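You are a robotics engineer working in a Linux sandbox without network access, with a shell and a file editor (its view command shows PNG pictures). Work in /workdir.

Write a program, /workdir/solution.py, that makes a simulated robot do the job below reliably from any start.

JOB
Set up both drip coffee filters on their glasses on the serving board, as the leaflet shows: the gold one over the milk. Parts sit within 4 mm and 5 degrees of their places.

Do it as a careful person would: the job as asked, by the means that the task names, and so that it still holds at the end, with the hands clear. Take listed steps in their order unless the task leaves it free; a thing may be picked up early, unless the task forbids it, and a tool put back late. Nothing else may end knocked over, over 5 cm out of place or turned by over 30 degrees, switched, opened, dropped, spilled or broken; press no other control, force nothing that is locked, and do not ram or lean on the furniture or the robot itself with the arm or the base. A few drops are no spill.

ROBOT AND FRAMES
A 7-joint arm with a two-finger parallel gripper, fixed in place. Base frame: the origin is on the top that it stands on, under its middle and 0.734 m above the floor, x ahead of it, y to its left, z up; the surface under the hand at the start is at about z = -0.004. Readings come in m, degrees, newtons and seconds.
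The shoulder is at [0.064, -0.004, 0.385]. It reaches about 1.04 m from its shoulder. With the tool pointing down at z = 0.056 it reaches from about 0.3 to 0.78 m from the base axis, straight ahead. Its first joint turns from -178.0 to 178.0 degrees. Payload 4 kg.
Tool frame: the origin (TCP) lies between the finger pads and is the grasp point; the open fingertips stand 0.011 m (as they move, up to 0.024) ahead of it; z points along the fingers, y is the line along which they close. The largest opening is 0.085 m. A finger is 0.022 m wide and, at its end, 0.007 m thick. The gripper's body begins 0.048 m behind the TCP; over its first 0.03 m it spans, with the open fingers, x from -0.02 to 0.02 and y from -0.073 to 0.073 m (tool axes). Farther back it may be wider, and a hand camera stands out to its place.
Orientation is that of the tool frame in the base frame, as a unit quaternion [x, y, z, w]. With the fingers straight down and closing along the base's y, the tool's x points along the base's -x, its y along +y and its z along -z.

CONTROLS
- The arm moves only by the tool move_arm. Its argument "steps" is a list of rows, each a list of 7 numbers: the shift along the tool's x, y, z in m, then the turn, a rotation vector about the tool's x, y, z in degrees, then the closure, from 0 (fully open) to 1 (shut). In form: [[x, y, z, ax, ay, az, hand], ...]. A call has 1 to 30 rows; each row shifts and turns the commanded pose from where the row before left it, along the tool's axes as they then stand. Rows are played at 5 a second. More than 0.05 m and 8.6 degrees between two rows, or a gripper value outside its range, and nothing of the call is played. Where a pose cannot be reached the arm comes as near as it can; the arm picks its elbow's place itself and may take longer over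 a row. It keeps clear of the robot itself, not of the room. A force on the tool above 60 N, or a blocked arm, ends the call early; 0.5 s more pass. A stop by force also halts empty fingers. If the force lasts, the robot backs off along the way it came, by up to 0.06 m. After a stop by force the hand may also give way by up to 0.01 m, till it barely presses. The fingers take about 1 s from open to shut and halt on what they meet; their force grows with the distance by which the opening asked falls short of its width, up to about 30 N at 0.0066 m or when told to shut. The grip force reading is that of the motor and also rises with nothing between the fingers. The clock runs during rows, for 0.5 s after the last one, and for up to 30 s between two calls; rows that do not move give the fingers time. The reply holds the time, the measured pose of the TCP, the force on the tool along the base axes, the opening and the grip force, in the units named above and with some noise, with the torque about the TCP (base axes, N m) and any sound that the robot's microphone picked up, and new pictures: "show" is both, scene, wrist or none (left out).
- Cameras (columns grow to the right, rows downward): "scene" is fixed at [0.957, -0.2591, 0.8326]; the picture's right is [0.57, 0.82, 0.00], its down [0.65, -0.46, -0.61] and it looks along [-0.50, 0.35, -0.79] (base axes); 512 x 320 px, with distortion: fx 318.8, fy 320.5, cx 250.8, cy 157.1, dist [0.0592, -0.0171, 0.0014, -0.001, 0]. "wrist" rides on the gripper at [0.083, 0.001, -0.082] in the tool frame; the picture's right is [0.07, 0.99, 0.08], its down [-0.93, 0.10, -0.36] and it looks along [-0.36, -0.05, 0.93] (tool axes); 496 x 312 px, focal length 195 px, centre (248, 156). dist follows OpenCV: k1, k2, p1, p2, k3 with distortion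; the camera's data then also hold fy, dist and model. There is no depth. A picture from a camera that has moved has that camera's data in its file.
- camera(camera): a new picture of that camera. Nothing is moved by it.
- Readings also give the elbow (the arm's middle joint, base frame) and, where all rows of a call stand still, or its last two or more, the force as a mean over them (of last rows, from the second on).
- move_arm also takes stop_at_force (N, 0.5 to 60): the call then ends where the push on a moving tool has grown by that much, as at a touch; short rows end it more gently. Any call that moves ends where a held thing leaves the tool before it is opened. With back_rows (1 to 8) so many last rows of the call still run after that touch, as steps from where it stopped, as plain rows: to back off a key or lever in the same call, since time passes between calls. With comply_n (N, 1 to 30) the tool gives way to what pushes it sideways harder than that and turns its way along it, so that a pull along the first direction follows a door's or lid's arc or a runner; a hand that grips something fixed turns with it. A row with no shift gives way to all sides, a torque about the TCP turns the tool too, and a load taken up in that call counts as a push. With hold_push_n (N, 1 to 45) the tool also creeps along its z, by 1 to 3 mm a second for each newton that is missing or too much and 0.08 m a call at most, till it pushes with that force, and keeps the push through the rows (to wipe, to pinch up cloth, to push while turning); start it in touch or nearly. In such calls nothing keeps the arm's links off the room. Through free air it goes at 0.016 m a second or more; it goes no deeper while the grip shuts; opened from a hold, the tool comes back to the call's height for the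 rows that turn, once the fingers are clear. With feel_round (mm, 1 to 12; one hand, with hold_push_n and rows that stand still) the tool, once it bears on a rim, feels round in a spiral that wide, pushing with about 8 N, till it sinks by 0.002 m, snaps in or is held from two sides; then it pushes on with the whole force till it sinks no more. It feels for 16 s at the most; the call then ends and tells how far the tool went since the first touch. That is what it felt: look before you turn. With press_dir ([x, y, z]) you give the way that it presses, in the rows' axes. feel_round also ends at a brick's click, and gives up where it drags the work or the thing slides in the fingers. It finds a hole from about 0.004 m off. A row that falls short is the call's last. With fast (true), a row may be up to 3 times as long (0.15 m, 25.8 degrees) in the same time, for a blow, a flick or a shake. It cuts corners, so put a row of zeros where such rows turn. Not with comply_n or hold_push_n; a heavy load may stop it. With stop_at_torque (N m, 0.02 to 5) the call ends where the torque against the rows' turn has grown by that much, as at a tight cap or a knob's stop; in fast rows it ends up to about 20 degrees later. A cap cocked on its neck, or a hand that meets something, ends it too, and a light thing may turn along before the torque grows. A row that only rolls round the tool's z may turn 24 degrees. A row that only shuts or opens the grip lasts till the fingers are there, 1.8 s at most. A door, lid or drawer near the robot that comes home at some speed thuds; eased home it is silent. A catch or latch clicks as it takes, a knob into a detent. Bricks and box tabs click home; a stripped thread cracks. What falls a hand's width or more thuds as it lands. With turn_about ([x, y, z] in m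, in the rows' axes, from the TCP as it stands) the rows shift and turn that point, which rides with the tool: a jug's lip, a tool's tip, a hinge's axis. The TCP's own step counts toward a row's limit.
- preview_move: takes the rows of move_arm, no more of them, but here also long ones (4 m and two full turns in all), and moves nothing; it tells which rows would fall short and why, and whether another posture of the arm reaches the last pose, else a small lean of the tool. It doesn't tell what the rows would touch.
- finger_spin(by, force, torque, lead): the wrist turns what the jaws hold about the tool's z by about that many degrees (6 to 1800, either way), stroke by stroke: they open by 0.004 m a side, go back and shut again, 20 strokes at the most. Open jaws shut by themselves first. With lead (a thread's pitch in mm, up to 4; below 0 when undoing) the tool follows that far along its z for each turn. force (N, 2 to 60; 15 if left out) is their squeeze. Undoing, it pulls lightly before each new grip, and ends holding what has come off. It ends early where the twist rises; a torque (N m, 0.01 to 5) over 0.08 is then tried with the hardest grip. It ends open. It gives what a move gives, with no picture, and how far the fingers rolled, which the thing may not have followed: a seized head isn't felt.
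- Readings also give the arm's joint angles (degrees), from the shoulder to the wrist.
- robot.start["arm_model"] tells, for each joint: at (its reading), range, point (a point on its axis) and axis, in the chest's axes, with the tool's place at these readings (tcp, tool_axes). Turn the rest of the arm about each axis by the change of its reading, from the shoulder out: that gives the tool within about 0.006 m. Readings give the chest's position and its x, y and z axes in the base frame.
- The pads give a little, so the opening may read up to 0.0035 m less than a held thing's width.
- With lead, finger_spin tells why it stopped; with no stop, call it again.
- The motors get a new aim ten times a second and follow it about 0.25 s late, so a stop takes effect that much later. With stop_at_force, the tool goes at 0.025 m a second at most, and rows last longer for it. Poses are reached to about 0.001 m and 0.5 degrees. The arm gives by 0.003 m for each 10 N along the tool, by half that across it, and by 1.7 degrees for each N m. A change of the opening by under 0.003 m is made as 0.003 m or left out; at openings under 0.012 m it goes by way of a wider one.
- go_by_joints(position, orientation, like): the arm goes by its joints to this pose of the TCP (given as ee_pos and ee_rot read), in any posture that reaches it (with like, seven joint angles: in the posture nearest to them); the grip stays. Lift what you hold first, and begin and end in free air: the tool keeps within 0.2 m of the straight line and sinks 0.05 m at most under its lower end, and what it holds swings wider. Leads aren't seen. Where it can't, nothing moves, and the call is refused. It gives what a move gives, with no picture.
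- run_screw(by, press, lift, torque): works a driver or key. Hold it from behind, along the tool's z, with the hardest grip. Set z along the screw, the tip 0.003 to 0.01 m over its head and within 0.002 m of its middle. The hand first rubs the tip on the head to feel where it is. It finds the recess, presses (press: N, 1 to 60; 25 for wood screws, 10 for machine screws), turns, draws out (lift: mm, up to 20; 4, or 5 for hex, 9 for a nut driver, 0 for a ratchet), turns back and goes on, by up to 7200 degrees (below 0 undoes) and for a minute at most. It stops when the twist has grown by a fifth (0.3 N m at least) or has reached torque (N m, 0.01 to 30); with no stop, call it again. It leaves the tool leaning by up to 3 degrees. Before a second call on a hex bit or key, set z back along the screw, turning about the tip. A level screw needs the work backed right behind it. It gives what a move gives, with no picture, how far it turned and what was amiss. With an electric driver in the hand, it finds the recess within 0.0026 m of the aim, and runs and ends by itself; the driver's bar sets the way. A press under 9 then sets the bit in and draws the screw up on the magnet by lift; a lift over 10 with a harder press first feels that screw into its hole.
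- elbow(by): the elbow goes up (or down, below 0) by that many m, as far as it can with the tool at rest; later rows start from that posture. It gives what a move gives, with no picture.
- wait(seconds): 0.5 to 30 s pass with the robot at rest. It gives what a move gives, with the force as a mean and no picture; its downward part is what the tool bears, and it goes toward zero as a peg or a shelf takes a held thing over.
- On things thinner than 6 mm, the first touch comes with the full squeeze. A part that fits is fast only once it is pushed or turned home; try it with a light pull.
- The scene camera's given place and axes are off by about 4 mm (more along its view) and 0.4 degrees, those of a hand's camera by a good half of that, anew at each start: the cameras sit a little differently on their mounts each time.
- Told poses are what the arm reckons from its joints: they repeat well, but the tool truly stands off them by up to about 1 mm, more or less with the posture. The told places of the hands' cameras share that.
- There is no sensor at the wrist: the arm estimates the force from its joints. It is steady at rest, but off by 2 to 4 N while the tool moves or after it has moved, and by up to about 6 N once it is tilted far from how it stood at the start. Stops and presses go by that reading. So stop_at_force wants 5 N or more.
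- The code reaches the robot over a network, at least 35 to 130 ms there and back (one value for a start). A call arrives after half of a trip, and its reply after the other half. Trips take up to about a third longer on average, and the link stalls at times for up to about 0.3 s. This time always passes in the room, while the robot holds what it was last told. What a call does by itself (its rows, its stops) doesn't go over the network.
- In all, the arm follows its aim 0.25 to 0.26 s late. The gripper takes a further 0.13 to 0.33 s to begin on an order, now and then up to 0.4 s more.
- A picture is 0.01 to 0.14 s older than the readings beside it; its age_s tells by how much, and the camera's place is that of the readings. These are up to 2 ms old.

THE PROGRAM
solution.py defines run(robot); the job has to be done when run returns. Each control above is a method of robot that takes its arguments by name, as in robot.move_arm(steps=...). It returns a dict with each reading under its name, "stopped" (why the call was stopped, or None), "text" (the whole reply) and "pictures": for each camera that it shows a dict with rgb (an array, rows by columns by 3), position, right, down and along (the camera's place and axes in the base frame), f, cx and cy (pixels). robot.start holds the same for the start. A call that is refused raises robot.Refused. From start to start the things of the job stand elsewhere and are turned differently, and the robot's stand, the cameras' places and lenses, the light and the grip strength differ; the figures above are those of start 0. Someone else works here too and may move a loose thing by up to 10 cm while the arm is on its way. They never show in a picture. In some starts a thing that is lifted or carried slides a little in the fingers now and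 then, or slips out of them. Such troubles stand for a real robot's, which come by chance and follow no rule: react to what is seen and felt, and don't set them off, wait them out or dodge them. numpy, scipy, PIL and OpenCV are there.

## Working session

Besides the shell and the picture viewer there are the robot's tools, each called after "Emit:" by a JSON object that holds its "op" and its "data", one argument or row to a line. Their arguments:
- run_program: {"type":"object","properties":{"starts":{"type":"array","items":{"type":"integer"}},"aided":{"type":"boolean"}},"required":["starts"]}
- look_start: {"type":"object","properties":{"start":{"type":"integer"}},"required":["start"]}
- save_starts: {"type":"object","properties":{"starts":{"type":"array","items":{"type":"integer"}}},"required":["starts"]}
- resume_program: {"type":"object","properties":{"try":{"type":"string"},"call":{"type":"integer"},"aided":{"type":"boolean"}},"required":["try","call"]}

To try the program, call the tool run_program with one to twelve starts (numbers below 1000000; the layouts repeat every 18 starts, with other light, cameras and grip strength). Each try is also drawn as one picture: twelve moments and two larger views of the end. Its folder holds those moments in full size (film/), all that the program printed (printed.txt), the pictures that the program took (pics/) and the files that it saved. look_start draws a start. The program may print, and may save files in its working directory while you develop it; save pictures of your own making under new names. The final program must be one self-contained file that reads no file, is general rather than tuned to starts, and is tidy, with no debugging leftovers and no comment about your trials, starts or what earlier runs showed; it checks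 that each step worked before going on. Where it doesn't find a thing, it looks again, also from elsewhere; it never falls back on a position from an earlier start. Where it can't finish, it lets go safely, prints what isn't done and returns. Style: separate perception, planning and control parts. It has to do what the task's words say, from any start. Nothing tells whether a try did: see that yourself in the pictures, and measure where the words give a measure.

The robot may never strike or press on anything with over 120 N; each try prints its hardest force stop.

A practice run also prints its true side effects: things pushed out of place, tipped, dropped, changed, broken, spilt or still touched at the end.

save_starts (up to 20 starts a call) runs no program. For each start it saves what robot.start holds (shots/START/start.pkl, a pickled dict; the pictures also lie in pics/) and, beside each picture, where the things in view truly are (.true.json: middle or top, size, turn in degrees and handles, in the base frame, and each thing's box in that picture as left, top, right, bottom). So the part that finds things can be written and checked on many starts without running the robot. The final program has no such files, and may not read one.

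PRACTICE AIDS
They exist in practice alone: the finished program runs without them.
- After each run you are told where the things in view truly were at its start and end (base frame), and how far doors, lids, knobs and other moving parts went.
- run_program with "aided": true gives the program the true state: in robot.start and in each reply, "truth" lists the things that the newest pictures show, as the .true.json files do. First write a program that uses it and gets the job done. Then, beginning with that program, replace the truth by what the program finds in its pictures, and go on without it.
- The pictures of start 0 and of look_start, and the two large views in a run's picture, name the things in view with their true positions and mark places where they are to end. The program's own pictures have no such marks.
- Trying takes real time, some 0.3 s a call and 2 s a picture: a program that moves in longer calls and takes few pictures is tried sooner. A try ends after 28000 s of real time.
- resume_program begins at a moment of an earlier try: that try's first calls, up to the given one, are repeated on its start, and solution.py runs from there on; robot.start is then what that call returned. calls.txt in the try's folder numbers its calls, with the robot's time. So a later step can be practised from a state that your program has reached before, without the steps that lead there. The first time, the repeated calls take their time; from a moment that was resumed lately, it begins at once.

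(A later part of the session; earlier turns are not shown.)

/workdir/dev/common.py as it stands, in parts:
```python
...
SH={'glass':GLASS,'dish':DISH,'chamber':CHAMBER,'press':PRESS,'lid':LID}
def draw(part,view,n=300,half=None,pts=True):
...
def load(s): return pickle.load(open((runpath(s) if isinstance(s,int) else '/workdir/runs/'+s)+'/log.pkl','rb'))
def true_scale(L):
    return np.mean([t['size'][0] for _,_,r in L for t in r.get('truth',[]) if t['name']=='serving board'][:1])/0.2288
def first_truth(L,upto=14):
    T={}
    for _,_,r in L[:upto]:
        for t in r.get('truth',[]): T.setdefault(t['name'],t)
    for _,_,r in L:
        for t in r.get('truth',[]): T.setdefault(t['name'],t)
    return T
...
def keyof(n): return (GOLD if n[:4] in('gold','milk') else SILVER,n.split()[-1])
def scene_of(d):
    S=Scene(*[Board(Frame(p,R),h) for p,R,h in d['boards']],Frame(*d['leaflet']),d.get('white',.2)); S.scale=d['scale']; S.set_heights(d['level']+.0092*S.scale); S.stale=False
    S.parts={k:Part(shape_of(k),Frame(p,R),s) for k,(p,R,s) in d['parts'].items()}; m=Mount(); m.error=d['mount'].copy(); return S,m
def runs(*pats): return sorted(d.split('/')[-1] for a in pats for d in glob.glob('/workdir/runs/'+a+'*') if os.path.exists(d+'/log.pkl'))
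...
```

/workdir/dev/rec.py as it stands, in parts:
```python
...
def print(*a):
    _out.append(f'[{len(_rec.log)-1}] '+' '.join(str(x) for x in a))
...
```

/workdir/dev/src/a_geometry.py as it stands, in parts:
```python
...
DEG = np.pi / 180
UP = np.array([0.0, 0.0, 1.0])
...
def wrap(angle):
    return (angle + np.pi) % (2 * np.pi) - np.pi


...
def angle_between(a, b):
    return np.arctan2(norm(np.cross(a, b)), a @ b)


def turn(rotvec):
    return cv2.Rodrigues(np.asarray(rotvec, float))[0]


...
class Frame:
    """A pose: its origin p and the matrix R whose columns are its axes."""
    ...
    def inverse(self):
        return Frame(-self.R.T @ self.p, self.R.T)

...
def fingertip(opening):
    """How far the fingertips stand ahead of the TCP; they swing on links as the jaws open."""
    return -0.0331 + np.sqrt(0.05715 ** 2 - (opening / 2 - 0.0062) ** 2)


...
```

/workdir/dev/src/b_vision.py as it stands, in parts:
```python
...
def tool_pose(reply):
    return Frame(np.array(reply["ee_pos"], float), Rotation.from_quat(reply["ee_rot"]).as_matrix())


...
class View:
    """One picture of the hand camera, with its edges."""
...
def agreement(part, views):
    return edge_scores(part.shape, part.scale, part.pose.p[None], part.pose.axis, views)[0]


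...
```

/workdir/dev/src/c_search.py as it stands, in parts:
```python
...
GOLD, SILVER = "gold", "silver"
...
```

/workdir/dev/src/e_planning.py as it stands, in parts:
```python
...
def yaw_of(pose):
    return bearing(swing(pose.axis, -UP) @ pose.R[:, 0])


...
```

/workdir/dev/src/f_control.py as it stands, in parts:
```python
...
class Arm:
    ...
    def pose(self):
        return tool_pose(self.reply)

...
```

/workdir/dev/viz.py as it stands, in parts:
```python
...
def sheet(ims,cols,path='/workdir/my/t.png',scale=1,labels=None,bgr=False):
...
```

Emit:
{"op": "run_program", "data": {
  "starts": [32,33,34,35,36,37,38,39,40,41,42,43],
  "aided": true
}}

```text
start 32: the program ran to its end; ended at 585 s after 312 calls; force stops 0; side effects: none; picture: runs/014_start32/film.png
truly, at the start (base frame, m): milk glass middle [0.453, 0.363, 0.045], turned 24.0 degrees; gold filter dish middle [0.174, 0.205, 0.014], turned 133.0 degrees; gold filter chamber middle [0.286, 0.336, 0.033], turned -57.0 degrees; gold filter press middle [0.58, 0.184, 0.02], turned 131.0 degrees; gold filter lid middle [0.669, 0.313, 0.019], turned -169.0 degrees; plain glass middle [0.384, 0.336, 0.045], turned -110.0 degrees; silver filter dish middle [0.686, 0.176, 0.014], turned 178.0 degrees; silver filter chamber middle [0.565, 0.347, 0.033], turned -90.0 degrees; silver filter press middle [0.28, 0.173, 0.02], turned -35.0 degrees; silver filter lid middle [0.159, 0.329, 0.019], turned -118.0 degrees; leaflet middle [0.386, 0.541, 0.127], turned 7.0 degrees; coffee work board middle [0.425, 0.264, 0.0], turned 3.0 degrees; serving board middle [0.427, 0.223, 0.014], turned 3.0 degrees
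truly, at the end (base frame, m): milk glass middle [0.371, 0.222, 0.054], turned 25.0 degrees; gold filter dish middle [0.372, 0.222, 0.097], turned 135.0 degrees; gold filter chamber middle [0.372, 0.221, 0.123], turned -58.0 degrees; gold filter lid middle [0.372, 0.22, 0.158], turned -169.0 degrees; plain glass middle [0.481, 0.227, 0.054], turned -110.0 degrees; silver filter dish middle [0.481, 0.227, 0.097], turned 176.0 degrees; silver filter chamber middle [0.481, 0.226, 0.123], turned -90.0 degrees; silver filter lid middle [0.481, 0.226, 0.158], turned -127.0 degrees; serving board middle [0.427, 0.224, 0.014], turned 3.0 degrees; coffee work board middle [0.425, 0.264, 0.0], turned 3.0 degrees; leaflet middle [0.386, 0.541, 0.127], turned 7.0 degrees
[57]   update missing [] weak [] moved []
[57]   update missing [] weak [] moved []
[312] Both filters are set up on their glasses.
[312] cpu 57

start 33: the program ran to its end; ended at 857 s after 468 calls; force stops 0; side effects: none; picture: runs/014_start33/film.png
truly, at the start (base frame, m): milk glass middle [0.348, 0.095, 0.049], turned -78.0 degrees; gold filter dish middle [0.782, 0.275, 0.014], turned -21.0 degrees; gold filter chamber middle [0.503, 0.223, 0.035], turned 65.0 degrees; gold filter press middle [0.461, -0.022, 0.021], turned 47.0 degrees; gold filter lid middle [0.623, 0.349, 0.02], turned -70.0 degrees; plain glass middle [0.543, 0.295, 0.049], turned -135.0 degrees; silver filter dish middle [0.416, -0.09, 0.014], turned 1.0 degrees; silver filter chamber middle [0.438, 0.14, 0.035], turned 139.0 degrees; silver filter press middle [0.695, 0.088, 0.009], turned 33.0 degrees; silver filter lid middle [0.285, 0.051, 0.02], turned 52.0 degrees; serving board middle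 [0.551, 0.103, 0.015], turned 47.0 degrees; coffee work board middle [0.522, 0.13, -0.001], turned 47.0 degrees; leaflet middle [0.348, 0.342, 0.126], turned 47.0 degrees
truly, at the end (base frame, m): milk glass middle [0.509, 0.059, 0.058], turned -78.0 degrees; gold filter dish middle [0.782, 0.275, 0.014], turned -21.0 degrees; gold filter chamber middle [0.503, 0.223, 0.035], turned 65.0 degrees; gold filter press middle [0.461, -0.022, 0.021], turned 47.0 degrees; gold filter lid middle [0.623, 0.349, 0.02], turned -70.0 degrees; plain glass middle [0.591, 0.146, 0.058], turned -135.0 degrees; silver filter dish middle [0.416, -0.09, 0.014], turned 1.0 degrees; silver filter chamber middle [0.438, 0.14, 0.035], turned 139.0 degrees; silver filter press middle [0.695, 0.088, 0.009], turned 33.0 degrees; silver filter lid middle [0.285, 0.051, 0.02], turned 52.0 degrees; serving board middle [0.551, 0.103, 0.015], turned 47.0 degrees; coffee work board middle [0.522, 0.13, -0.001], turned 47.0 degrees; leaflet middle [0.348, 0.342, 0.126], turned 47.0 degrees
[57]   update missing [] weak [] moved []
[57]   update missing [] weak [] moved []
[61]   LOST gold glass close_in 0.51
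[61] gold glass: something is not where it should be
[105]   update missing [] weak [] moved []
[158]   meas gold dish close_in [-2.3  2.7 -0.1] tilt 0.0 0.0 1.82
[166] gold dish: the jaws didn't shut on it
[205]   update missing [] weak [] moved [('gold dish', 4)]
[210]   meas gold dish close_in [-2.4  2.8 -0.2] tilt 0.0 0.0 1.89
[218] gold dish: the jaws didn't shut on it
[257]   update missing [] weak [] moved [('gold dish', 4)]
[262]   meas gold dish close_in [-2.2  2.6 -0.1] tilt 0.0 0.0 1.86
[270] gold dish: the jaws didn't shut on it
[310]   update missing [] weak [] moved [('gold dish', 4)]
[315]   meas gold dish close_in [-2.2  3.  -0.1] tilt 0.0 0.0 1.84
[323] gold dish: the jaws didn't shut on it
[362]   update missing [] weak [] moved [('gold dish', 4)]
[367]   meas gold dish close_in [-2.6  2.8 -0.1] tilt 0.0 0.0 1.86
[375] gold dish: the jaws didn't shut on it
[414]   update missing [] weak [] moved [('gold dish', 3)]
[419]   meas gold dish close_in [-2.2  2.4 -0.1] tilt 0.0 0.0 1.83
[427] gold dish: the jaws didn't shut on it
[467]   update missing [] weak [] moved [('gold dish', 4)]
[468] Not done. Not in place: gold dish, silver dish, gold chamber, silver chamber, gold press, silver press, gold lid, silver lid
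[468] cpu 168

start 34: the program ran to its end; ended at 738 s after 404 calls; force stops 0; side effects: none; picture: runs/014_start34/film.png
truly, at the start (base frame, m): milk glass middle [0.467, 0.358, 0.054], turned 14.0 degrees; gold filter dish middle [0.213, 0.192, 0.02], turned -26.0 degrees; gold filter chamber middle [0.314, 0.358, 0.04], turned -11.0 degrees; gold filter press middle [0.292, 0.22, 0.026], turned 108.0 degrees; gold filter lid middle [0.174, 0.332, 0.025], turned -96.0 degrees; plain glass middle [0.6, 0.345, 0.054], turned -35.0 degrees; silver filter dish middle [0.71, 0.203, 0.02], turned -102.0 degrees; silver filter chamber middle [0.387, 0.348, 0.04], turned -121.0 degrees; silver filter press middle [0.602, 0.128, 0.014], turned -164.0 degrees; silver filter lid middle [0.681, 0.331, 0.025], turned 70.0 degrees; serving board middle [0.452, 0.228, 0.02], turned 6.0 degrees; coffee work board middle [0.447, 0.267, 0.005], turned 6.0 degrees; leaflet middle [0.446, 0.546, 0.132], turned 2.0 degrees
truly, at the end (base frame, m): milk glass middle [0.393, 0.221, 0.063], turned 14.0 degrees; gold filter dish middle [0.213, 0.192, 0.02], turned -26.0 degrees; gold filter chamber middle [0.314, 0.358, 0.04], turned -11.0 degrees; gold filter press middle [0.292, 0.22, 0.026], turned 108.0 degrees; gold filter lid middle [0.174, 0.332, 0.025], turned -96.0 degrees; plain glass middle [0.51, 0.233, 0.063], turned -34.0 degrees; silver filter dish middle [0.71, 0.203, 0.02], turned -102.0 degrees; silver filter chamber middle [0.387, 0.348, 0.04], turned -121.0 degrees; silver filter press middle [0.602, 0.128, 0.014], turned -164.0 degrees; silver filter lid middle [0.681, 0.331, 0.025], turned 70.0 degrees; serving board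 middle [0.452, 0.228, 0.02], turned 6.0 degrees; coffee work board middle [0.447, 0.267, 0.005], turned 6.0 degrees; leaflet middle [0.446, 0.546, 0.132], turned 2.0 degrees
[57]   update missing [] weak [] moved []
[57]   update missing [] weak [] moved []
[110]   meas gold dish close_in [ 2.3 -2.7  0.1] tilt 0.0 0.0 2.0
[110]   doubt gold press 0.19
[110] gold dish: something is not where it should be
[149]   update missing [] weak [] moved [('gold dish', 4)]
[154]   meas gold dish close_in [ 2.6 -2.9  0.1] tilt 0.0 0.0 1.98
[162] gold dish: the jaws didn't shut on it
[201]   update missing [] weak [] moved [('gold dish', 4)]
[206]   meas gold dish close_in [ 2.3 -2.9  0. ] tilt 0.0 0.0 2.0
[206]   doubt gold lid 0.37
[206] gold dish: something is not where it should be
[246]   update missing [] weak [] moved [('gold dish', 4)]
[251]   meas gold dish close_in [ 2.4 -2.9  0. ] tilt 0.0 0.0 2.01
[259] gold dish: the jaws didn't shut on it
[298]   update missing [] weak [] moved [('gold dish', 4)]
[303]   meas gold dish close_in [ 2.4 -2.8  0.1] tilt 0.0 0.0 2.0
[311] gold dish: the jaws didn't shut on it
[350]   update missing [] weak [] moved [('gold dish', 4)]
[355]   meas gold dish close_in [ 2.2 -2.8 -0. ] tilt 0.0 0.0 1.97
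[363] gold dish: the jaws didn't shut on it
[403]   update missing [] weak [] moved [('gold dish', 4)]
[404] Not done. Not in place: gold dish, silver dish, gold chamber, silver chamber, gold press, silver press, gold lid, silver lid
[404] cpu 138

start 35: the program ran to its end; ended at 575 s after 312 calls; force stops 0; side effects: none; picture: runs/014_start35/film.png
truly, at the start (base frame, m): milk glass middle [0.635, 0.294, 0.042], turned -157.0 degrees; gold filter dish middle [0.222, 0.174, 0.011], turned -141.0 degrees; gold filter chamber middle [0.504, 0.323, 0.03], turned 28.0 degrees; gold filter press middle [0.304, 0.199, 0.016], turned -121.0 degrees; gold filter lid middle [0.219, 0.334, 0.016], turned 56.0 degrees; plain glass middle [0.401, 0.319, 0.042], turned -140.0 degrees; silver filter dish middle [0.751, 0.126, 0.011], turned -110.0 degrees; silver filter chamber middle [0.303, 0.339, 0.03], turned 1.0 degrees; silver filter press middle [0.648, 0.069, 0.005], turned 175.0 degrees; silver filter lid middle [0.7, 0.27, 0.016], turned -3.0 degrees; leaflet middle [0.45, 0.51, 0.123], turned -3.0 degrees; coffee work board middle [0.465, 0.234, -0.003], turned -3.0 degrees; serving board middle [0.463, 0.194, 0.011], turned -3.0 degrees
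truly, at the end (base frame, m): milk glass middle [0.41, 0.196, 0.051], turned -157.0 degrees; gold filter dish middle [0.41, 0.196, 0.093], turned -142.0 degrees; gold filter chamber middle [0.41, 0.196, 0.12], turned 27.0 degrees; gold filter lid middle [0.409, 0.197, 0.155], turned 57.0 degrees; plain glass middle [0.518, 0.193, 0.051], turned -140.0 degrees; silver filter dish middle [0.519, 0.193, 0.093], turned -111.0 degrees; silver filter chamber middle [0.519, 0.192, 0.12], turned 1.0 degrees; silver filter lid middle [0.518, 0.192, 0.155], turned -3.0 degrees; serving board middle [0.463, 0.195, 0.011], turned -3.0 degrees; coffee work board middle [0.465, 0.234, -0.003], turned -3.0 degrees; leaflet middle [0.45, 0.51, 0.123], turned -3.0 degrees
[57]   update missing [] weak [] moved []
[57]   update missing [] weak [] moved []
[312] Both filters are set up on their glasses.
[312] cpu 57

start 36: the program ran to its end; ended at 711 s after 374 calls; force stops 0; side effects: none; picture: runs/014_start36/film.png
truly, at the start (base frame, m): milk glass middle [0.63, 0.193, 0.048], turned -47.0 degrees; gold filter dish middle [0.259, -0.014, 0.007], turned -7.0 degrees; gold filter chamber middle [0.341, 0.217, 0.035], turned 27.0 degrees; gold filter press middle [0.281, 0.125, 0.022], turned 21.0 degrees; gold filter lid middle [0.721, 0.16, 0.022], turned -54.0 degrees; plain glass middle [0.431, 0.221, 0.048], turned 89.0 degrees; silver filter dish middle [0.725, -0.039, 0.007], turned 128.0 degrees; silver filter chamber middle [0.538, 0.194, 0.035], turned -90.0 degrees; silver filter press middle [0.533, -0.028, 0.011], turned -80.0 degrees; silver filter lid middle [0.234, 0.233, 0.022], turned -155.0 degrees; serving board middle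 [0.477, 0.084, 0.017], turned -3.0 degrees; coffee work board middle [0.479, 0.121, 0.002], turned -3.0 degrees; leaflet middle [0.456, 0.382, 0.129], turned -5.0 degrees
truly, at the end (base frame, m): milk glass middle [0.422, 0.087, 0.057], turned -47.0 degrees; gold filter dish middle [0.421, 0.087, 0.1], turned -46.0 degrees; gold filter chamber middle [0.422, 0.087, 0.128], turned 31.0 degrees; gold filter lid middle [0.422, 0.087, 0.164], turned -52.0 degrees; plain glass middle [0.533, 0.081, 0.057], turned 88.0 degrees; silver filter dish middle [0.533, 0.081, 0.1], turned 177.0 degrees; silver filter chamber middle [0.533, 0.081, 0.128], turned -90.0 degrees; silver filter lid middle [0.533, 0.08, 0.164], turned -168.0 degrees; serving board middle [0.477, 0.084, 0.017], turned -3.0 degrees; coffee work board middle [0.479, 0.121, 0.002], turned -3.0 degrees; leaflet middle [0.456, 0.382, 0.129], turned -5.0 degrees
[57]   update missing [] weak [] moved []
[57]   update missing [] weak [] moved []
[115]   meas gold dish inspect [-0.4 -0.2 -0.4] tilt 5.7 5.9 2.1
[148]   meas silver dish inspect [-0.1  0.3 -0.5] tilt 5.7 6.0 2.21
[279]   LOST gold lid close_in 0.39
[279] gold lid: something is not where it should be
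[318]   update missing [] weak [] moved []
[374] Both filters are set up on their glasses.
[374] cpu 67

start 37: the program ran to its end; ended at 644 s after 340 calls; force stops 0; side effects: none; picture: runs/014_start37/film.png
truly, at the start (base frame, m): milk glass middle [0.57, 0.197, 0.043], turned -85.0 degrees; gold filter dish middle [0.188, 0.073, 0.013], turned 100.0 degrees; gold filter chamber middle [0.29, 0.189, 0.031], turned -85.0 degrees; gold filter press middle [0.278, 0.085, 0.018], turned 136.0 degrees; gold filter lid middle [0.225, 0.204, 0.018], turned 17.0 degrees; plain glass middle [0.482, 0.225, 0.043], turned -13.0 degrees; silver filter dish middle [0.686, 0.027, 0.013], turned -17.0 degrees; silver filter chamber middle [0.366, 0.217, 0.031], turned -103.0 degrees; silver filter press middle [0.54, -0.039, 0.006], turned 25.0 degrees; silver filter lid middle [0.65, 0.177, 0.018], turned 30.0 degrees; serving board middle [0.423, 0.088, 0.013], turned -6.0 degrees; coffee work board middle [0.426, 0.125, -0.001], turned -6.0 degrees; leaflet middle [0.539, 0.392, 0.125], turned -13.0 degrees
truly, at the end (base frame, m): milk glass middle [0.37, 0.093, 0.052], turned -84.0 degrees; gold filter dish middle [0.371, 0.093, 0.092], turned 71.0 degrees; gold filter chamber middle [0.371, 0.093, 0.118], turned -85.0 degrees; gold filter lid middle [0.371, 0.093, 0.152], turned 18.0 degrees; plain glass middle [0.476, 0.081, 0.052], turned -14.0 degrees; silver filter dish middle [0.476, 0.082, 0.092], turned -18.0 degrees; silver filter chamber middle [0.476, 0.082, 0.118], turned -103.0 degrees; silver filter lid middle [0.476, 0.083, 0.152], turned 30.0 degrees; serving board middle [0.423, 0.088, 0.013], turned -6.0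 degrees; coffee work board middle [0.426, 0.125, -0.001], turned -6.0 degrees; leaflet middle [0.539, 0.392, 0.125], turned -13.0 degrees
[57]   update missing [] weak [] moved []
[57]   update missing [] weak [] moved []
[235]   meas gold press inspect [-0.   0.5 -0.3] tilt 0.2 0.0 1.93
[340] Both filters are set up on their glasses.
[340] cpu 58

start 38: the program ran to its end; ended at 581 s after 311 calls; force stops 0; side effects: none; picture: runs/014_start38/film.png
truly, at the start (base frame, m): milk glass middle [0.561, 0.299, 0.048], turned -11.0 degrees; gold filter dish middle [0.195, 0.145, 0.017], turned 167.0 degrees; gold filter chamber middle [0.349, 0.317, 0.036], turned 95.0 degrees; gold filter press middle [0.277, 0.142, 0.023], turned 178.0 degrees; gold filter lid middle [0.659, 0.285, 0.023], turned 144.0 degrees; plain glass middle [0.273, 0.32, 0.048], turned -54.0 degrees; silver filter dish middle [0.725, 0.116, 0.017], turned 115.0 degrees; silver filter chamber middle [0.466, 0.327, 0.036], turned -126.0 degrees; silver filter press middle [0.468, 0.081, 0.012], turned -77.0 degrees; silver filter lid middle [0.163, 0.309, 0.023], turned 141.0 degrees; serving board middle [0.431, 0.192, 0.018], turned 2.0 degrees; coffee work board middle [0.43, 0.232, 0.004], turned 2.0 degrees; leaflet middle [0.413, 0.506, 0.131], turned 7.0 degrees
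truly, at the end (base frame, m): milk glass middle [0.375, 0.192, 0.057], turned -11.0 degrees; gold filter dish middle [0.376, 0.191, 0.099], turned 167.0 degrees; gold filter chamber middle [0.377, 0.191, 0.125], turned 95.0 degrees; gold filter lid middle [0.377, 0.19, 0.159], turned 144.0 degrees; plain glass middle [0.484, 0.195, 0.057], turned -55.0 degrees; silver filter dish middle [0.484, 0.195, 0.099], turned 116.0 degrees; silver filter chamber middle [0.484, 0.194, 0.125], turned -127.0 degrees; silver filter lid middle [0.484, 0.194, 0.159], turned 121.0 degrees; serving board middle [0.43, 0.193, 0.018], turned 2.0 degrees; coffee work board middle [0.43, 0.232, 0.004], turned 2.0 degrees; leaflet middle [0.413, 0.506, 0.131], turned 7.0 degrees
[56]   update missing [] weak [] moved []
[56]   update missing [] weak [] moved []
[311] Both filters are set up on their glasses.
[311] cpu 56

start 39: the program ran to its end; ended at 607 s after 322 calls; force stops 0; side effects: none; picture: runs/014_start39/film.png
truly, at the start (base frame, m): milk glass middle [0.273, 0.361, 0.053], turned 136.0 degrees; gold filter dish middle [0.18, 0.166, 0.018], turned 61.0 degrees; gold filter chamber middle [0.371, 0.309, 0.039], turned -31.0 degrees; gold filter press middle [0.261, 0.178, 0.025], turned -39.0 degrees; gold filter lid middle [0.172, 0.339, 0.024], turned -132.0 degrees; plain glass middle [0.524, 0.363, 0.053], turned -28.0 degrees; silver filter dish middle [0.681, 0.14, 0.016], turned -174.0 degrees; silver filter chamber middle [0.442, 0.374, 0.039], turned 27.0 degrees; silver filter press middle [0.563, 0.228, 0.025], turned -56.0 degrees; silver filter lid middle [0.626, 0.339, 0.024], turned -9.0 degrees; leaflet middle [0.425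, 0.525, 0.13], turned 2.0 degrees; coffee work board middle [0.407, 0.249, 0.003], turned 5.0 degrees; serving board middle [0.41, 0.211, 0.019], turned 5.0 degrees
truly, at the end (base frame, m): milk glass middle [0.35, 0.205, 0.063], turned 137.0 degrees; gold filter dish middle [0.349, 0.205, 0.11], turned 83.0 degrees; gold filter chamber middle [0.351, 0.205, 0.14], turned -31.0 degrees; gold filter lid middle [0.351, 0.205, 0.178], turned -142.0 degrees; plain glass middle [0.47, 0.216, 0.063], turned -27.0 degrees; silver filter dish middle [0.47, 0.216, 0.11], turned -173.0 degrees; silver filter chamber middle [0.471, 0.216, 0.14], turned 27.0 degrees; silver filter lid middle [0.47, 0.215, 0.178], turned -8.0 degrees; serving board middle [0.41, 0.211, 0.019], turned 5.0 degrees; coffee work board middle [0.407, 0.249, 0.003], turned 5.0 degrees; leaflet middle [0.425, 0.525, 0.13], turned 2.0 degrees
[57]   update missing [] weak [] moved []
[57]   update missing [] weak [] moved []
[140]   meas silver dish inspect [ 0.1 -0.1  0. ] tilt 22.8 23.0 2.25
[322] Both filters are set up on their glasses.
[322] cpu 60

start 40: the program ran to its end; ended at 622 s after 320 calls; force stops 0; side effects: none; picture: runs/014_start40/film.png
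truly, at the start (base frame, m): milk glass middle [0.509, 0.188, 0.044], turned -26.0 degrees; gold filter dish middle [0.219, 0.07, 0.014], turned -63.0 degrees; gold filter chamber middle [0.418, 0.216, 0.032], turned 32.0 degrees; gold filter press middle [0.607, 0.089, 0.019], turned 24.0 degrees; gold filter lid middle [0.172, 0.284, 0.013], turned 137.0 degrees; plain glass middle [0.574, 0.225, 0.044], turned -92.0 degrees; silver filter dish middle [0.712, 0.048, 0.014], turned -66.0 degrees; silver filter chamber middle [0.338, 0.241, 0.032], turned 5.0 degrees; silver filter press middle [0.308, 0.059, 0.019], turned 100.0 degrees; silver filter lid middle [0.701, 0.166, 0.019], turned 19.0 degrees; leaflet middle [0.491, 0.406, 0.127], turned -3.0 degrees; coffee work board middle [0.452, 0.132, 0.0], turned -2.0 degrees; serving board middle [0.45, 0.095, 0.014], turned -2.0 degrees
truly, at the end (base frame, m): milk glass middle [0.398, 0.097, 0.053], turned -26.0 degrees; gold filter dish middle [0.398, 0.097, 0.094], turned -73.0 degrees; gold filter chamber middle [0.398, 0.096, 0.12], turned 32.0 degrees; gold filter lid middle [0.399, 0.096, 0.154], turned 106.0 degrees; silver filter dish middle [0.504, 0.095, 0.094], turned -68.0 degrees; silver filter chamber middle [0.504, 0.094, 0.12], turned 5.0 degrees; silver filter lid middle [0.504, 0.093, 0.154], turned 19.0 degrees; serving board middle [0.451, 0.095, 0.014], turned -2.0 degrees; coffee work board middle [0.452, 0.132, 0.0], turned -2.0 degrees; leaflet middle [0.491, 0.406, 0.127], turned -3.0 degrees
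[57]   update missing [] weak [] moved []
[57]   update missing [] weak [] moved []
[265]   meas gold lid inspect [-0.4  0.3 -0.7] tilt 17.9 17.1 2.04
[320] Both filters are set up on their glasses.
[320] cpu 57

start 41: the program ran to its end; ended at 872 s after 451 calls; force stops 0; side effects: none; picture: runs/014_start41/film.png
truly, at the start (base frame, m): milk glass middle [0.505, 0.145, 0.046], turned 38.0 degrees; gold filter dish middle [0.759, 0.176, 0.013], turned -67.0 degrees; gold filter chamber middle [0.426, 0.12, 0.032], turned -162.0 degrees; gold filter press middle [0.473, -0.1, 0.019], turned 126.0 degrees; gold filter lid middle [0.301, -0.003, 0.018], turned -174.0 degrees; plain glass middle [0.588, 0.206, 0.046], turned -17.0 degrees; silver filter dish middle [0.401, -0.134, 0.013], turned 132.0 degrees; silver filter chamber middle [0.366, 0.034, 0.032], turned -98.0 degrees; silver filter press middle [0.741, 0.045, 0.007], turned -138.0 degrees; silver filter lid middle [0.663, 0.291, 0.018], turned -106.0 degrees; serving board middle [0.563, 0.038, 0.013], turned 43.0 degrees; coffee work board middle [0.536, 0.066, -0.002], turned 43.0 degrees
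truly, at the end (base frame, m): milk glass middle [0.522, -0.001, 0.055], turned 38.0 degrees; gold filter dish middle [0.522, -0.001, 0.099], turned -68.0 degrees; gold filter chamber middle [0.523, -0.001, 0.127], turned -161.0 degrees; gold filter lid middle [0.522, -0.001, 0.163], turned -175.0 degrees; plain glass middle [0.604, 0.076, 0.055], turned -11.0 degrees; silver filter dish middle [0.605, 0.076, 0.099], turned 169.0 degrees; silver filter chamber middle [0.605, 0.076, 0.127], turned -93.0 degrees; silver filter lid middle [0.604, 0.076, 0.163], turned -110.0 degrees; serving board middle [0.563, 0.038, 0.013], turned 43.0 degrees; coffee work board middle [0.536, 0.066, -0.002], turned 43.0 degrees; leaflet middle [0.345, 0.262, 0.125], turned 46.0 degrees
[56]   update missing [] weak [] moved []
[56]   update missing [] weak [] moved []
[139] silver dish: it slipped out of the fingers
[178]   update missing [] weak [] moved []
[184]   LOST silver dish close_in 0.43
[184] silver dish: something is not where it should be
[223]   update missing [] weak [] moved []
[231] silver dish: it slipped out of the fingers
[270]   update missing [] weak [] moved []
[451] Both filters are set up on their glasses.
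[451] cpu 99

start 42: the program ran to its end; ended at 1047 s after 532 calls; force stops 0; side effects: none; picture: runs/014_start42/film.png
truly, at the start (base frame, m): milk glass middle [0.371, -0.33, 0.053], turned 104.0 degrees; gold filter dish middle [0.173, -0.17, 0.019], turned 67.0 degrees; gold filter chamber middle [0.56, -0.297, 0.04], turned 38.0 degrees; gold filter press middle [0.253, -0.205, 0.026], turned 156.0 degrees; gold filter lid middle [0.713, -0.313, 0.021], turned -96.0 degrees; plain glass middle [0.288, -0.355, 0.053], turned -112.0 degrees; silver filter dish middle [0.644, -0.148, 0.019], turned 132.0 degrees; silver filter chamber middle [0.463, -0.31, 0.04], turned -2.0 degrees; silver filter press middle [0.562, -0.156, 0.026], turned -153.0 degrees; silver filter lid middle [0.178, -0.283, 0.025], turned 160.0 degrees; leaflet middle [0.388, -0.511, 0.132], turned -174.0 degrees; coffee work board middle [0.415, -0.228, 0.005], turned -174.0 degrees; yellow t-shirt middle [-0.073, -0.292, 0.035], its own corners (two of the hem, then the upper outer ends) [[-0.151, -0.305, 0.005], [-0.08, -0.29, 0.005], [-0.014, -0.386, 0.004], [-0.135, -0.221, 0.004]], the middle of its top edge [0.013, -0.307, 0.008], 21% lying open; serving board middle [0.411, -0.19, 0.02], turned -174.0 degrees; blue washing tray middle [-0.075, -0.302, 0.025], turned -84.0 degrees
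truly, at the end (base frame, m): milk glass middle [0.468, -0.184, 0.063], turned 104.0 degrees; gold filter dish middle [0.468, -0.184, 0.108], turned 88.0 degrees; gold filter chamber middle [0.468, -0.184, 0.137], turned 44.0 degrees; gold filter lid middle [0.468, -0.184, 0.175], turned -95.0 degrees; plain glass middle [0.353, -0.195, 0.063], turned -111.0 degrees; silver filter dish middle [0.353, -0.196, 0.108], turned 129.0 degrees; silver filter chamber middle [0.353, -0.196, 0.137], turned 0.0 degrees; silver filter lid middle [0.352, -0.196, 0.175], turned 170.0 degrees; serving board middle [0.411, -0.19, 0.02], turned -174.0 degrees; coffee work board middle [0.415, -0.228, 0.005], turned -174.0 degrees; leaflet middle [0.388, -0.511, 0.132], turned -174.0 degrees
[58]   update missing [] weak [] moved []
[58]   update missing [] weak [] moved []
[58] work place: the serving board's rings were not found on both sides of the touch
[117]   update missing [] weak [] moved []
[117]   update missing [] weak [] moved []
[117] work place: the serving board's rings were not found on both sides of the touch
[174]   update missing [('gold', 'lid')] weak [('gold glass', 1.38)] moved []
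[174]   update missing [('gold', 'lid')] weak [] moved []
[214]   update missing [] weak [('gold lid', 1.38)] moved []
[351]   LOST silver chamber close_in 0.32
[351] silver chamber: something is not where it should be
[394]   update missing [] weak [] moved []
[469]   meas silver press inspect [-0.7  0.5 -0.9] tilt 0.1 0.0 1.2
[477]   meas gold lid inspect [ 0.5 -0.5  0.2] tilt 20.4 20.2 2.09
[532] Both filters are set up on their glasses.
[532] cpu 158

start 43: the program ran to its end; ended at 699 s after 362 calls; force stops 0; side effects: none; picture: runs/014_start43/film.png
truly, at the start (base frame, m): milk glass middle [0.25, -0.293, 0.046], turned 125.0 degrees; gold filter dish middle [0.145, -0.667, 0.016], turned -170.0 degrees; gold filter chamber middle [0.252, -0.565, 0.034], turned 73.0 degrees; gold filter press middle [0.108, -0.278, 0.022], turned -147.0 degrees; gold filter lid middle [0.315, -0.178, 0.021], turned -90.0 degrees; plain glass middle [0.254, -0.366, 0.046], turned 47.0 degrees; silver filter dish middle [0.146, -0.215, 0.016], turned 70.0 degrees; silver filter chamber middle [0.25, -0.498, 0.034], turned 125.0 degrees; silver filter press middle [0.112, -0.575, 0.022], turned 174.0 degrees; silver filter lid middle [0.235, -0.662, 0.021], turned -93.0 degrees; serving board middle [0.146, -0.431, 0.017], turned -93.0 degrees; coffee work board middle [0.186, -0.433, 0.002], turned -93.0 degrees; leaflet middle [0.437, -0.464, 0.129], turned -91.0 degrees
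truly, at the end (base frame, m): milk glass middle [0.15, -0.379, 0.055], turned 125.0 degrees; gold filter dish middle [0.15, -0.379, 0.095], turned -167.0 degrees; gold filter chamber middle [0.149, -0.379, 0.121], turned 73.0 degrees; gold filter lid middle [0.149, -0.379, 0.155], turned -92.0 degrees; plain glass middle [0.143, -0.484, 0.055], turned 47.0 degrees; silver filter dish middle [0.143, -0.485, 0.095], turned 70.0 degrees; silver filter chamber middle [0.144, -0.484, 0.121], turned 126.0 degrees; silver filter lid middle [0.144, -0.484, 0.155], turned -93.0 degrees; serving board middle [0.146, -0.431, 0.017], turned -93.0 degrees; coffee work board middle [0.186, -0.433, 0.002], turned -93.0 degrees; leaflet middle [0.437, -0.464, 0.129], turned -91.0 degrees
[57]   update missing [] weak [] moved []
[57]   update missing [] weak [] moved []
[115] gold dish: it slipped out of the fingers
[157]   update missing [] weak [] moved []
[362] Both filters are set up on their glasses.
[362] cpu 71
```

```bash
cd /workdir/dev; timeout 250 python ev.py 014; cat > t.py <<'E'
from common import *
np.set_printoptions(precision=1)
ims=[]
for d,i in(('014_start33',158),('014_start34',154)):
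    L=load(d); r=L[i][2]; S,m=scene_of(r['snap']); S2,_=scene_of(L[i+1][2]['snap']); v=View(r,m); k=(GOLD,'dish')
    print(d,'mount',m.error[:3]*1000,m.error[3:]/DEG,'age',r['pictures']['wrist'].get('age_s'))
    for t in r['truth']:
        if t['name'].split()[-1] in SH: print('  ',t['name'],(S.parts[keyof(t['name'])].middle-t['centre'])*1000,(S2.parts[keyof(t['name'])].middle-t['centre'])*1000,round(agreement(S.parts[keyof(t['name'])],[v]),2))
    ims+=[draw(S.parts[k],v,400),draw(S2.parts[k],v,400)]
    for j in range(i-4,i+9):
        n,kw,r=L[j]
        if 'ee_pos' in r: P=tool_pose(r); print(j,r['tag'],len(kw['steps']),P.p*1000,round(yaw_of(P)/DEG,1),round(angle_between(P.axis,-UP)/DEG,1),r['gripper_width'],r['ft_force'],r['stopped'],(r['snap']['parts'][k][0]-S.parts[k].pose.p)*1000,r['joint angles'])
sheet(ims,4)
E
timeout 100 python t.py
```

```text
014_start32 1.9 1.1 0.8 2.1 1.4 dz10 | 0.3 0.3 0.9 2.2 0.9 dz10 sc-0.2 F5@91 elb1 nopre0
014_start33 1.6 346.6 163.6 95.4 310.6 dz-13 | 0.7 294.5 153.7 118.8 321.1 dz-24 sc-0.2 F5@15 elb12 nopre0
014_start34 0.9 182.8 157.6 101.4 245.5 dz-13 | 1.3 201.8 168.1 140.1 196.0 dz-24 sc-0.2 F4@91 elb9 nopre0
014_start35 2.2 2.2 2.2 1.9 0.9 dz10 | 1.1 1.9 1.7 0.8 0.8 dz10 sc-0.3 F5@125 elb1 nopre0 173:put gold chamber
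014_start36 0.5 0.5 0.5 0.5 0.5 dz10 | 0.5 0.5 0.5 0.5 1.2 dz10 sc-0.3 F5@180 elb2 nopre0
014_start37 0.8 0.6 0.6 0.8 0.6 dz11 | 1.6 0.8 0.8 0.8 0.8 dz11 sc-0.2 F4@66 elb2 nopre0
014_start38 2.1 0.9 0.2 1.1 1.1 dz10 | 0.9 0.9 1.2 0.9 1.2 dz10 sc0.2 F4@72 elb0 nopre0
014_start39 0.8 1.3 1.2 1.2 1.2 dz10 | 0.3 0.3 1.1 1.3 1.2 dz10 sc-0.2 F6@257 elb1 nopre0 73:put gold glass
014_start40 0.4 0.4 0.9 0.9 1.0 dz11 | 0.9 1.9 0.9 0.4 0.4 dz11 sc-0.2 F4@98 elb1 nopre0
014_start41 0.6 0.6 1.4 0.6 0.6 dz10 | 0.6 0.9 0.9 1.4 0.6 dz10 sc-0.5 F4@64 elb3 nopre0 139:take silver dish 231:take silver dish
014_start42 1.1 1.1 1.1 2.1 1.1 dz10 | 1.1 0.2 0.2 0.9 0.9 dz10 sc-0.5 F7@287 elb8 nopre0 280:put gold dish 312:put silver dish
014_start43 1.3 1.3 0.3 0.3 0.3 dz11 | 1.0 1.9 1.2 1.0 1.2 dz11 sc-0.4 F6@198 elb2 nopre0 73:put gold glass 115:take gold dish
014_start33 mount [  0.9   0.3 -10. ] [-0.   0.2  0.1] age 0.087
   milk glass [0.8 0.3 9.1] [0.8 0.3 9.1] 0.0
   gold filter dish [-1.   1.1  9.1] [-3.3  3.8  9. ] 0.69
   gold filter chamber [-0.2  0.   8.9] [-0.2  0.   8.9] 0.0
   gold filter press [0.1 0.7 8.2] [0.1 0.7 8.2] 0.0
   gold filter lid [-0.   0.1  8.8] [-0.   0.1  8.8] 0.49
   plain glass [0.6 0.6 9.2] [0.6 0.6 9.2] 0.0
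   silver filter dish [0.6 1.5 9. ] [0.6 1.5 9. ] 0.0
   silver filter chamber [0.2 0.2 8.8] [0.2 0.2 8.8] 0.0
   silver filter press [-0.4  0.6  8.8] [-0.4  0.6  8.8] 0.0
   silver filter lid [0.  0.6 8.7] [0.  0.6 8.7] 0.0
154 advance/take/close_in/travel gold dish 2 [591.9 146.4 165. ] -34.3 0.1 0.0128 [0.2, -0.3, 0.4] None [0. 0. 0.] [28.9, 48.3, 24.4, 82.9, -22.6, 53.6, -32.6]
156 advance/take/close_in/travel gold dish 17 [733.7 316.5 165.2] 49.6 21.9 0.0128 [-2.0, 0.8, 2.2] None [0. 0. 0.] [37.9, 70.9, 17.9, 32.7, 4.2, 70.7, 15.7]
157 advance/take/close_in/travel gold dish 21 [732.6 316.9  79.6] 50.2 21.9 0.0128 [0.0, -0.9, 1.9] None [0. 0. 0.] [38.2, 77.0, 17.6, 35.0, 4.4, 62.8, 13.4]
158 advance/take/close_in gold dish 1 [732.6 317.   79.9] 50.2 21.9 0.0128 [0.0, -1.0, 1.9] None [0. 0. 0.] [38.2, 76.9, 17.6, 35.0, 4.4, 62.8, 13.4]
160 advance/take/close_in/travel gold dish 7 [730.5 319.6 149.6] 50.2 21.9 0.0128 [-1.8, 1.3, 1.4] None [-2.3  2.7 -0.1] [38.3, 71.5, 17.3, 34.3, 4.9, 68.5, 15.1]
161 advance/take/close_in/travel gold dish 18 [731.4 318.6  80. ] 49.9 22.0 0.0128 [-2.5, 2.2, 2.7] None [-2.3  2.7 -0.1] [38.2, 77.4, 17.3, 33.8, 4.9, 64.0, 12.8]
162 advance/take/close_in gold dish 1 [731.4 318.6  80.3] 49.9 22.0 0.0128 [-2.5, 2.2, 2.6] None [-2.3  2.7 -0.1] [38.2, 77.4, 17.3, 33.8, 4.9, 64.0, 12.8]
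163 advance/take gold dish 11 [740.5 311.2  46.8] 49.9 22.0 0.0128 [-1.9, 2.1, 2.0] None [-2.3  2.6 -0.1] [36.9, 81.3, 17.2, 30.8, 4.9, 62.9, 12.7]
164 advance/take gold dish 2 [740.5 311.1  46.9] 49.7 21.8 0.0 [-1.6, 1.9, 1.6] None [-2.3  2.6 -0.1] [36.9, 80.7, 17.0, 32.1, 4.8, 61.8, 12.7]
165 advance/take gold dish 2 [740.5 311.1  46.8] 49.7 21.8 0.0128 [-1.5, 1.9, 1.5] None [-2.3  2.6 -0.1] [36.9, 80.7, 17.0, 32.1, 4.8, 61.8, 12.7]
166 advance/take gold dish 5 [731.4 318.4  80.9] 49.8 22.4 0.0128 [-0.6, 1.1, 0.9] None [-2.3  2.6 -0.1] [39.0, 77.1, 19.4, 34.9, 3.1, 63.1, 13.1]
014_start34 mount [ -1.1   1.1 -10.4] [0.  0.2 0.2] age 0.023
   milk glass [0.4 0.1 9.6] [0.4 0.1 9.6] 0.0
   gold filter dish [0.1 0.1 8.8] [ 2.7 -2.8  8.9] 0.65
   gold filter chamber [0.  0.3 9.4] [0.  0.3 9.4] 0.0
   gold filter press [0.7 0.4 9. ] [0.7 0.4 9. ] 0.16
   gold filter lid [0.8 0.3 9.5] [0.8 0.3 9.5] 0.42
   plain glass [0.7 0.3 9.7] [0.7 0.3 9.7] 0.0
   silver filter dish [0.4 0.2 9. ] [0.4 0.2 9. ] 0.0
   silver filter chamber [0.7 0.3 9.5] [0.7 0.3 9.5] 0.0
   silver filter press [-0.1  0.3  9.6] [-0.1  0.3  9.6] 0.0
   silver filter lid [ 0.1 -0.   9.6] [ 0.1 -0.   9.6] 0.0
150 advance/take/close_in/travel gold dish 2 [453.9 227.8 151.5] 140.2 0.4 0.0137 [-1.2, -1.9, -0.1] None [0. 0. 0.] [7.7, 44.8, -34.9, 103.0, 36.2, 43.7, 78.4]
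152 advance/take/close_in/travel gold dish 22 [252.8 144.  152.5] 39.9 22.4 0.0132 [1.4, -0.3, -0.2] None [0. 0. 0.] [-11.8, 35.0, -30.9, 137.6, -8.6, 21.2, 32.5]
153 advance/take/close_in/travel gold dish 17 [253.3 144.   84.7] 39.9 21.9 0.0137 [1.3, 1.0, 1.1] None [0. 0. 0.] [-7.0, 48.2, -25.2, 138.6, -5.6, 6.9, 33.4]
154 advance/take/close_in gold dish 1 [253.5 143.9  84.9] 39.9 21.9 0.0137 [1.3, 1.0, 1.0] None [0. 0. 0.] [-7.0, 48.2, -25.2, 138.6, -5.6, 6.9, 33.4]
156 advance/take/close_in/travel gold dish 6 [255.6 141.  150.3] 40.0 22.1 0.0132 [0.9, 0.3, -0.2] None [ 2.6 -2.9  0.1] [-12.7, 35.4, -31.0, 137.8, -7.9, 20.4, 32.8]
157 advance/take/close_in/travel gold dish 17 [255.7 140.4  84.8] 39.9 22.3 0.0132 [0.6, -1.7, -0.2] None [ 2.6 -2.9  0.1] [-8.3, 48.3, -25.3, 138.3, -4.9, 7.5, 33.8]
158 advance/take/close_in gold dish 1 [255.8 140.4  84.9] 39.9 22.3 0.0137 [0.4, -1.5, -0.2] None [ 2.6 -2.9  0.1] [-8.3, 48.3, -25.3, 138.3, -4.9, 7.5, 33.8]
159 advance/take gold dish 10 [247.7 150.9  53.8] 40.0 21.7 0.0132 [0.1, -0.9, -0.4] None [ 2.5 -3.3  0.1] [-4.2, 54.6, -23.5, 138.9, -5.0, -0.2, 33.1]
160 advance/take gold dish 2 [247.7 150.9  53.7] 40.0 21.7 0.0 [0.1, -0.9, -0.3] None [ 2.5 -3.3  0.1] [-4.2, 54.6, -23.5, 138.9, -5.0, -0.2, 33.1]
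161 advance/take gold dish 2 [247.7 150.9  53.7] 40.0 21.7 0.0128 [0.0, -0.8, -0.4] None [ 2.5 -3.3  0.1] [-4.2, 54.6, -23.5, 138.9, -5.0, -0.2, 33.1]
162 advance/take gold dish 5 [255.1 140.   84.3] 40.0 22.3 0.0128 [-0.1, 1.4, -1.9] None [ 2.5 -3.3  0.1] [-8.3, 48.4, -25.3, 138.4, -4.5, 7.3, 33.5]
```

View /workdir/my/t.png

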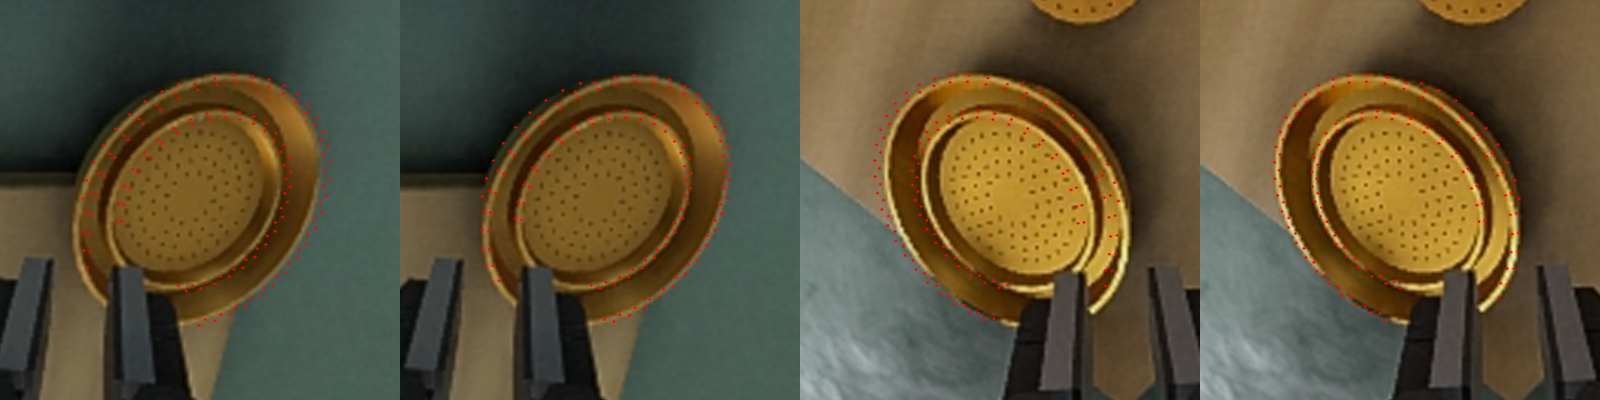

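```bash
cd /workdir/dev; cat > t.py <<'E'
from common import *
np.set_printoptions(precision=1)
for d in runs('013','014'):
    L=load(d); T=first_truth(L,30); B=T['serving board']; F=Frame(np.array(B['centre']),turn(B['yaw']*DEG*UP)); sc=true_scale(L)
    sn=next(r['snap'] for _,_,r in L if (r.get('tag') or '').startswith('advance'))
    o=[]
    for i,(n,k,r) in enumerate(L):
        if r.get('stopped') and 'feel_level' in r['tag']:
            P=tool_pose(r); o.append(f"{i} {F.inverse()(P([0,0,fingertip(.012)]))*1000} y{wrap(yaw_of(P)-B['yaw']*DEG)/DEG:.0f}")
    print(d,round(sc,2),o[1::2],sn['mount'][:3]*1000)
E
timeout 300 python t.py
```

```text
013_start1 0.95 ['15 [5.3 2.3 0.6] y19'] [ 0.8  0.9 -0.4]
013_start21 1.08 ['15 [0.2 0.4 0.1] y26'] [ 0.3 -1.3 -3.2]
013_start22 0.95 ['19 [0.4 1.1 0.3] y16'] [ 1.  -0.1 -1.3]
013_start24 1.05 ['19 [ 2.3 -4.3 -0.1] y146'] [ 1.5 -3.1  3.9]
013_start25 0.94 ['15 [-0.1 -3.2 -0.1] y14'] [-0.9 -3.3  5.3]
013_start27 0.98 ['15 [ 3.9 -0.2  0.4] y24'] [-0.2  0.  -1.7]
014_start32 0.98 ['15 [ 2.1 -2.1  0.3] y28'] [ 0.4 -1.5  3.1]
014_start33 1.07 ['15 [14.7  3.7  9.1] y-33'] [  0.9   0.3 -10. ]
014_start34 1.06 ['15 [11.8 -1.   9.7] y23'] [ -1.1   1.1 -10.4]
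014_start35 0.98 ['15 [ 5.5 -0.9 -0. ] y28'] [-2.7 -1.8  4.6]
014_start36 1.0 ['15 [-1.7 -2.3 -0. ] y14'] [ 0.1 -2.9  2.7]
014_start37 0.95 ['15 [2.3 1.7 0.3] y20'] [ 2.  -0.1 -0.2]
014_start38 0.96 ['15 [-5.1 -2.1  0.2] y25'] [ 0.8 -3.5 -1.1]
014_start39 1.08 ['15 [ 0.6 -2.9  0.2] y25'] [-0.5 -2.3  1.8]
014_start40 0.95 ['15 [4.5 1.4 0.1] y16'] [-0.4 -0.9  4.2]
014_start41 1.02 ['15 [ 4.  -4.   0.6] y-39'] [-2.3 -0.7 -3.5]
014_start42 1.05 ['15 [18.  -2.1  9. ] y144', '73 [20.5 -2.2  9.1] y144', '132 [ 4.4 -2.  -0.3] y146'] [-0.4 -1.3 -2.5]
014_start43 0.94 ['15 [ 0.6 -2.1 -0.1] y14'] [ 0.3 -3.5 -5.5]
```

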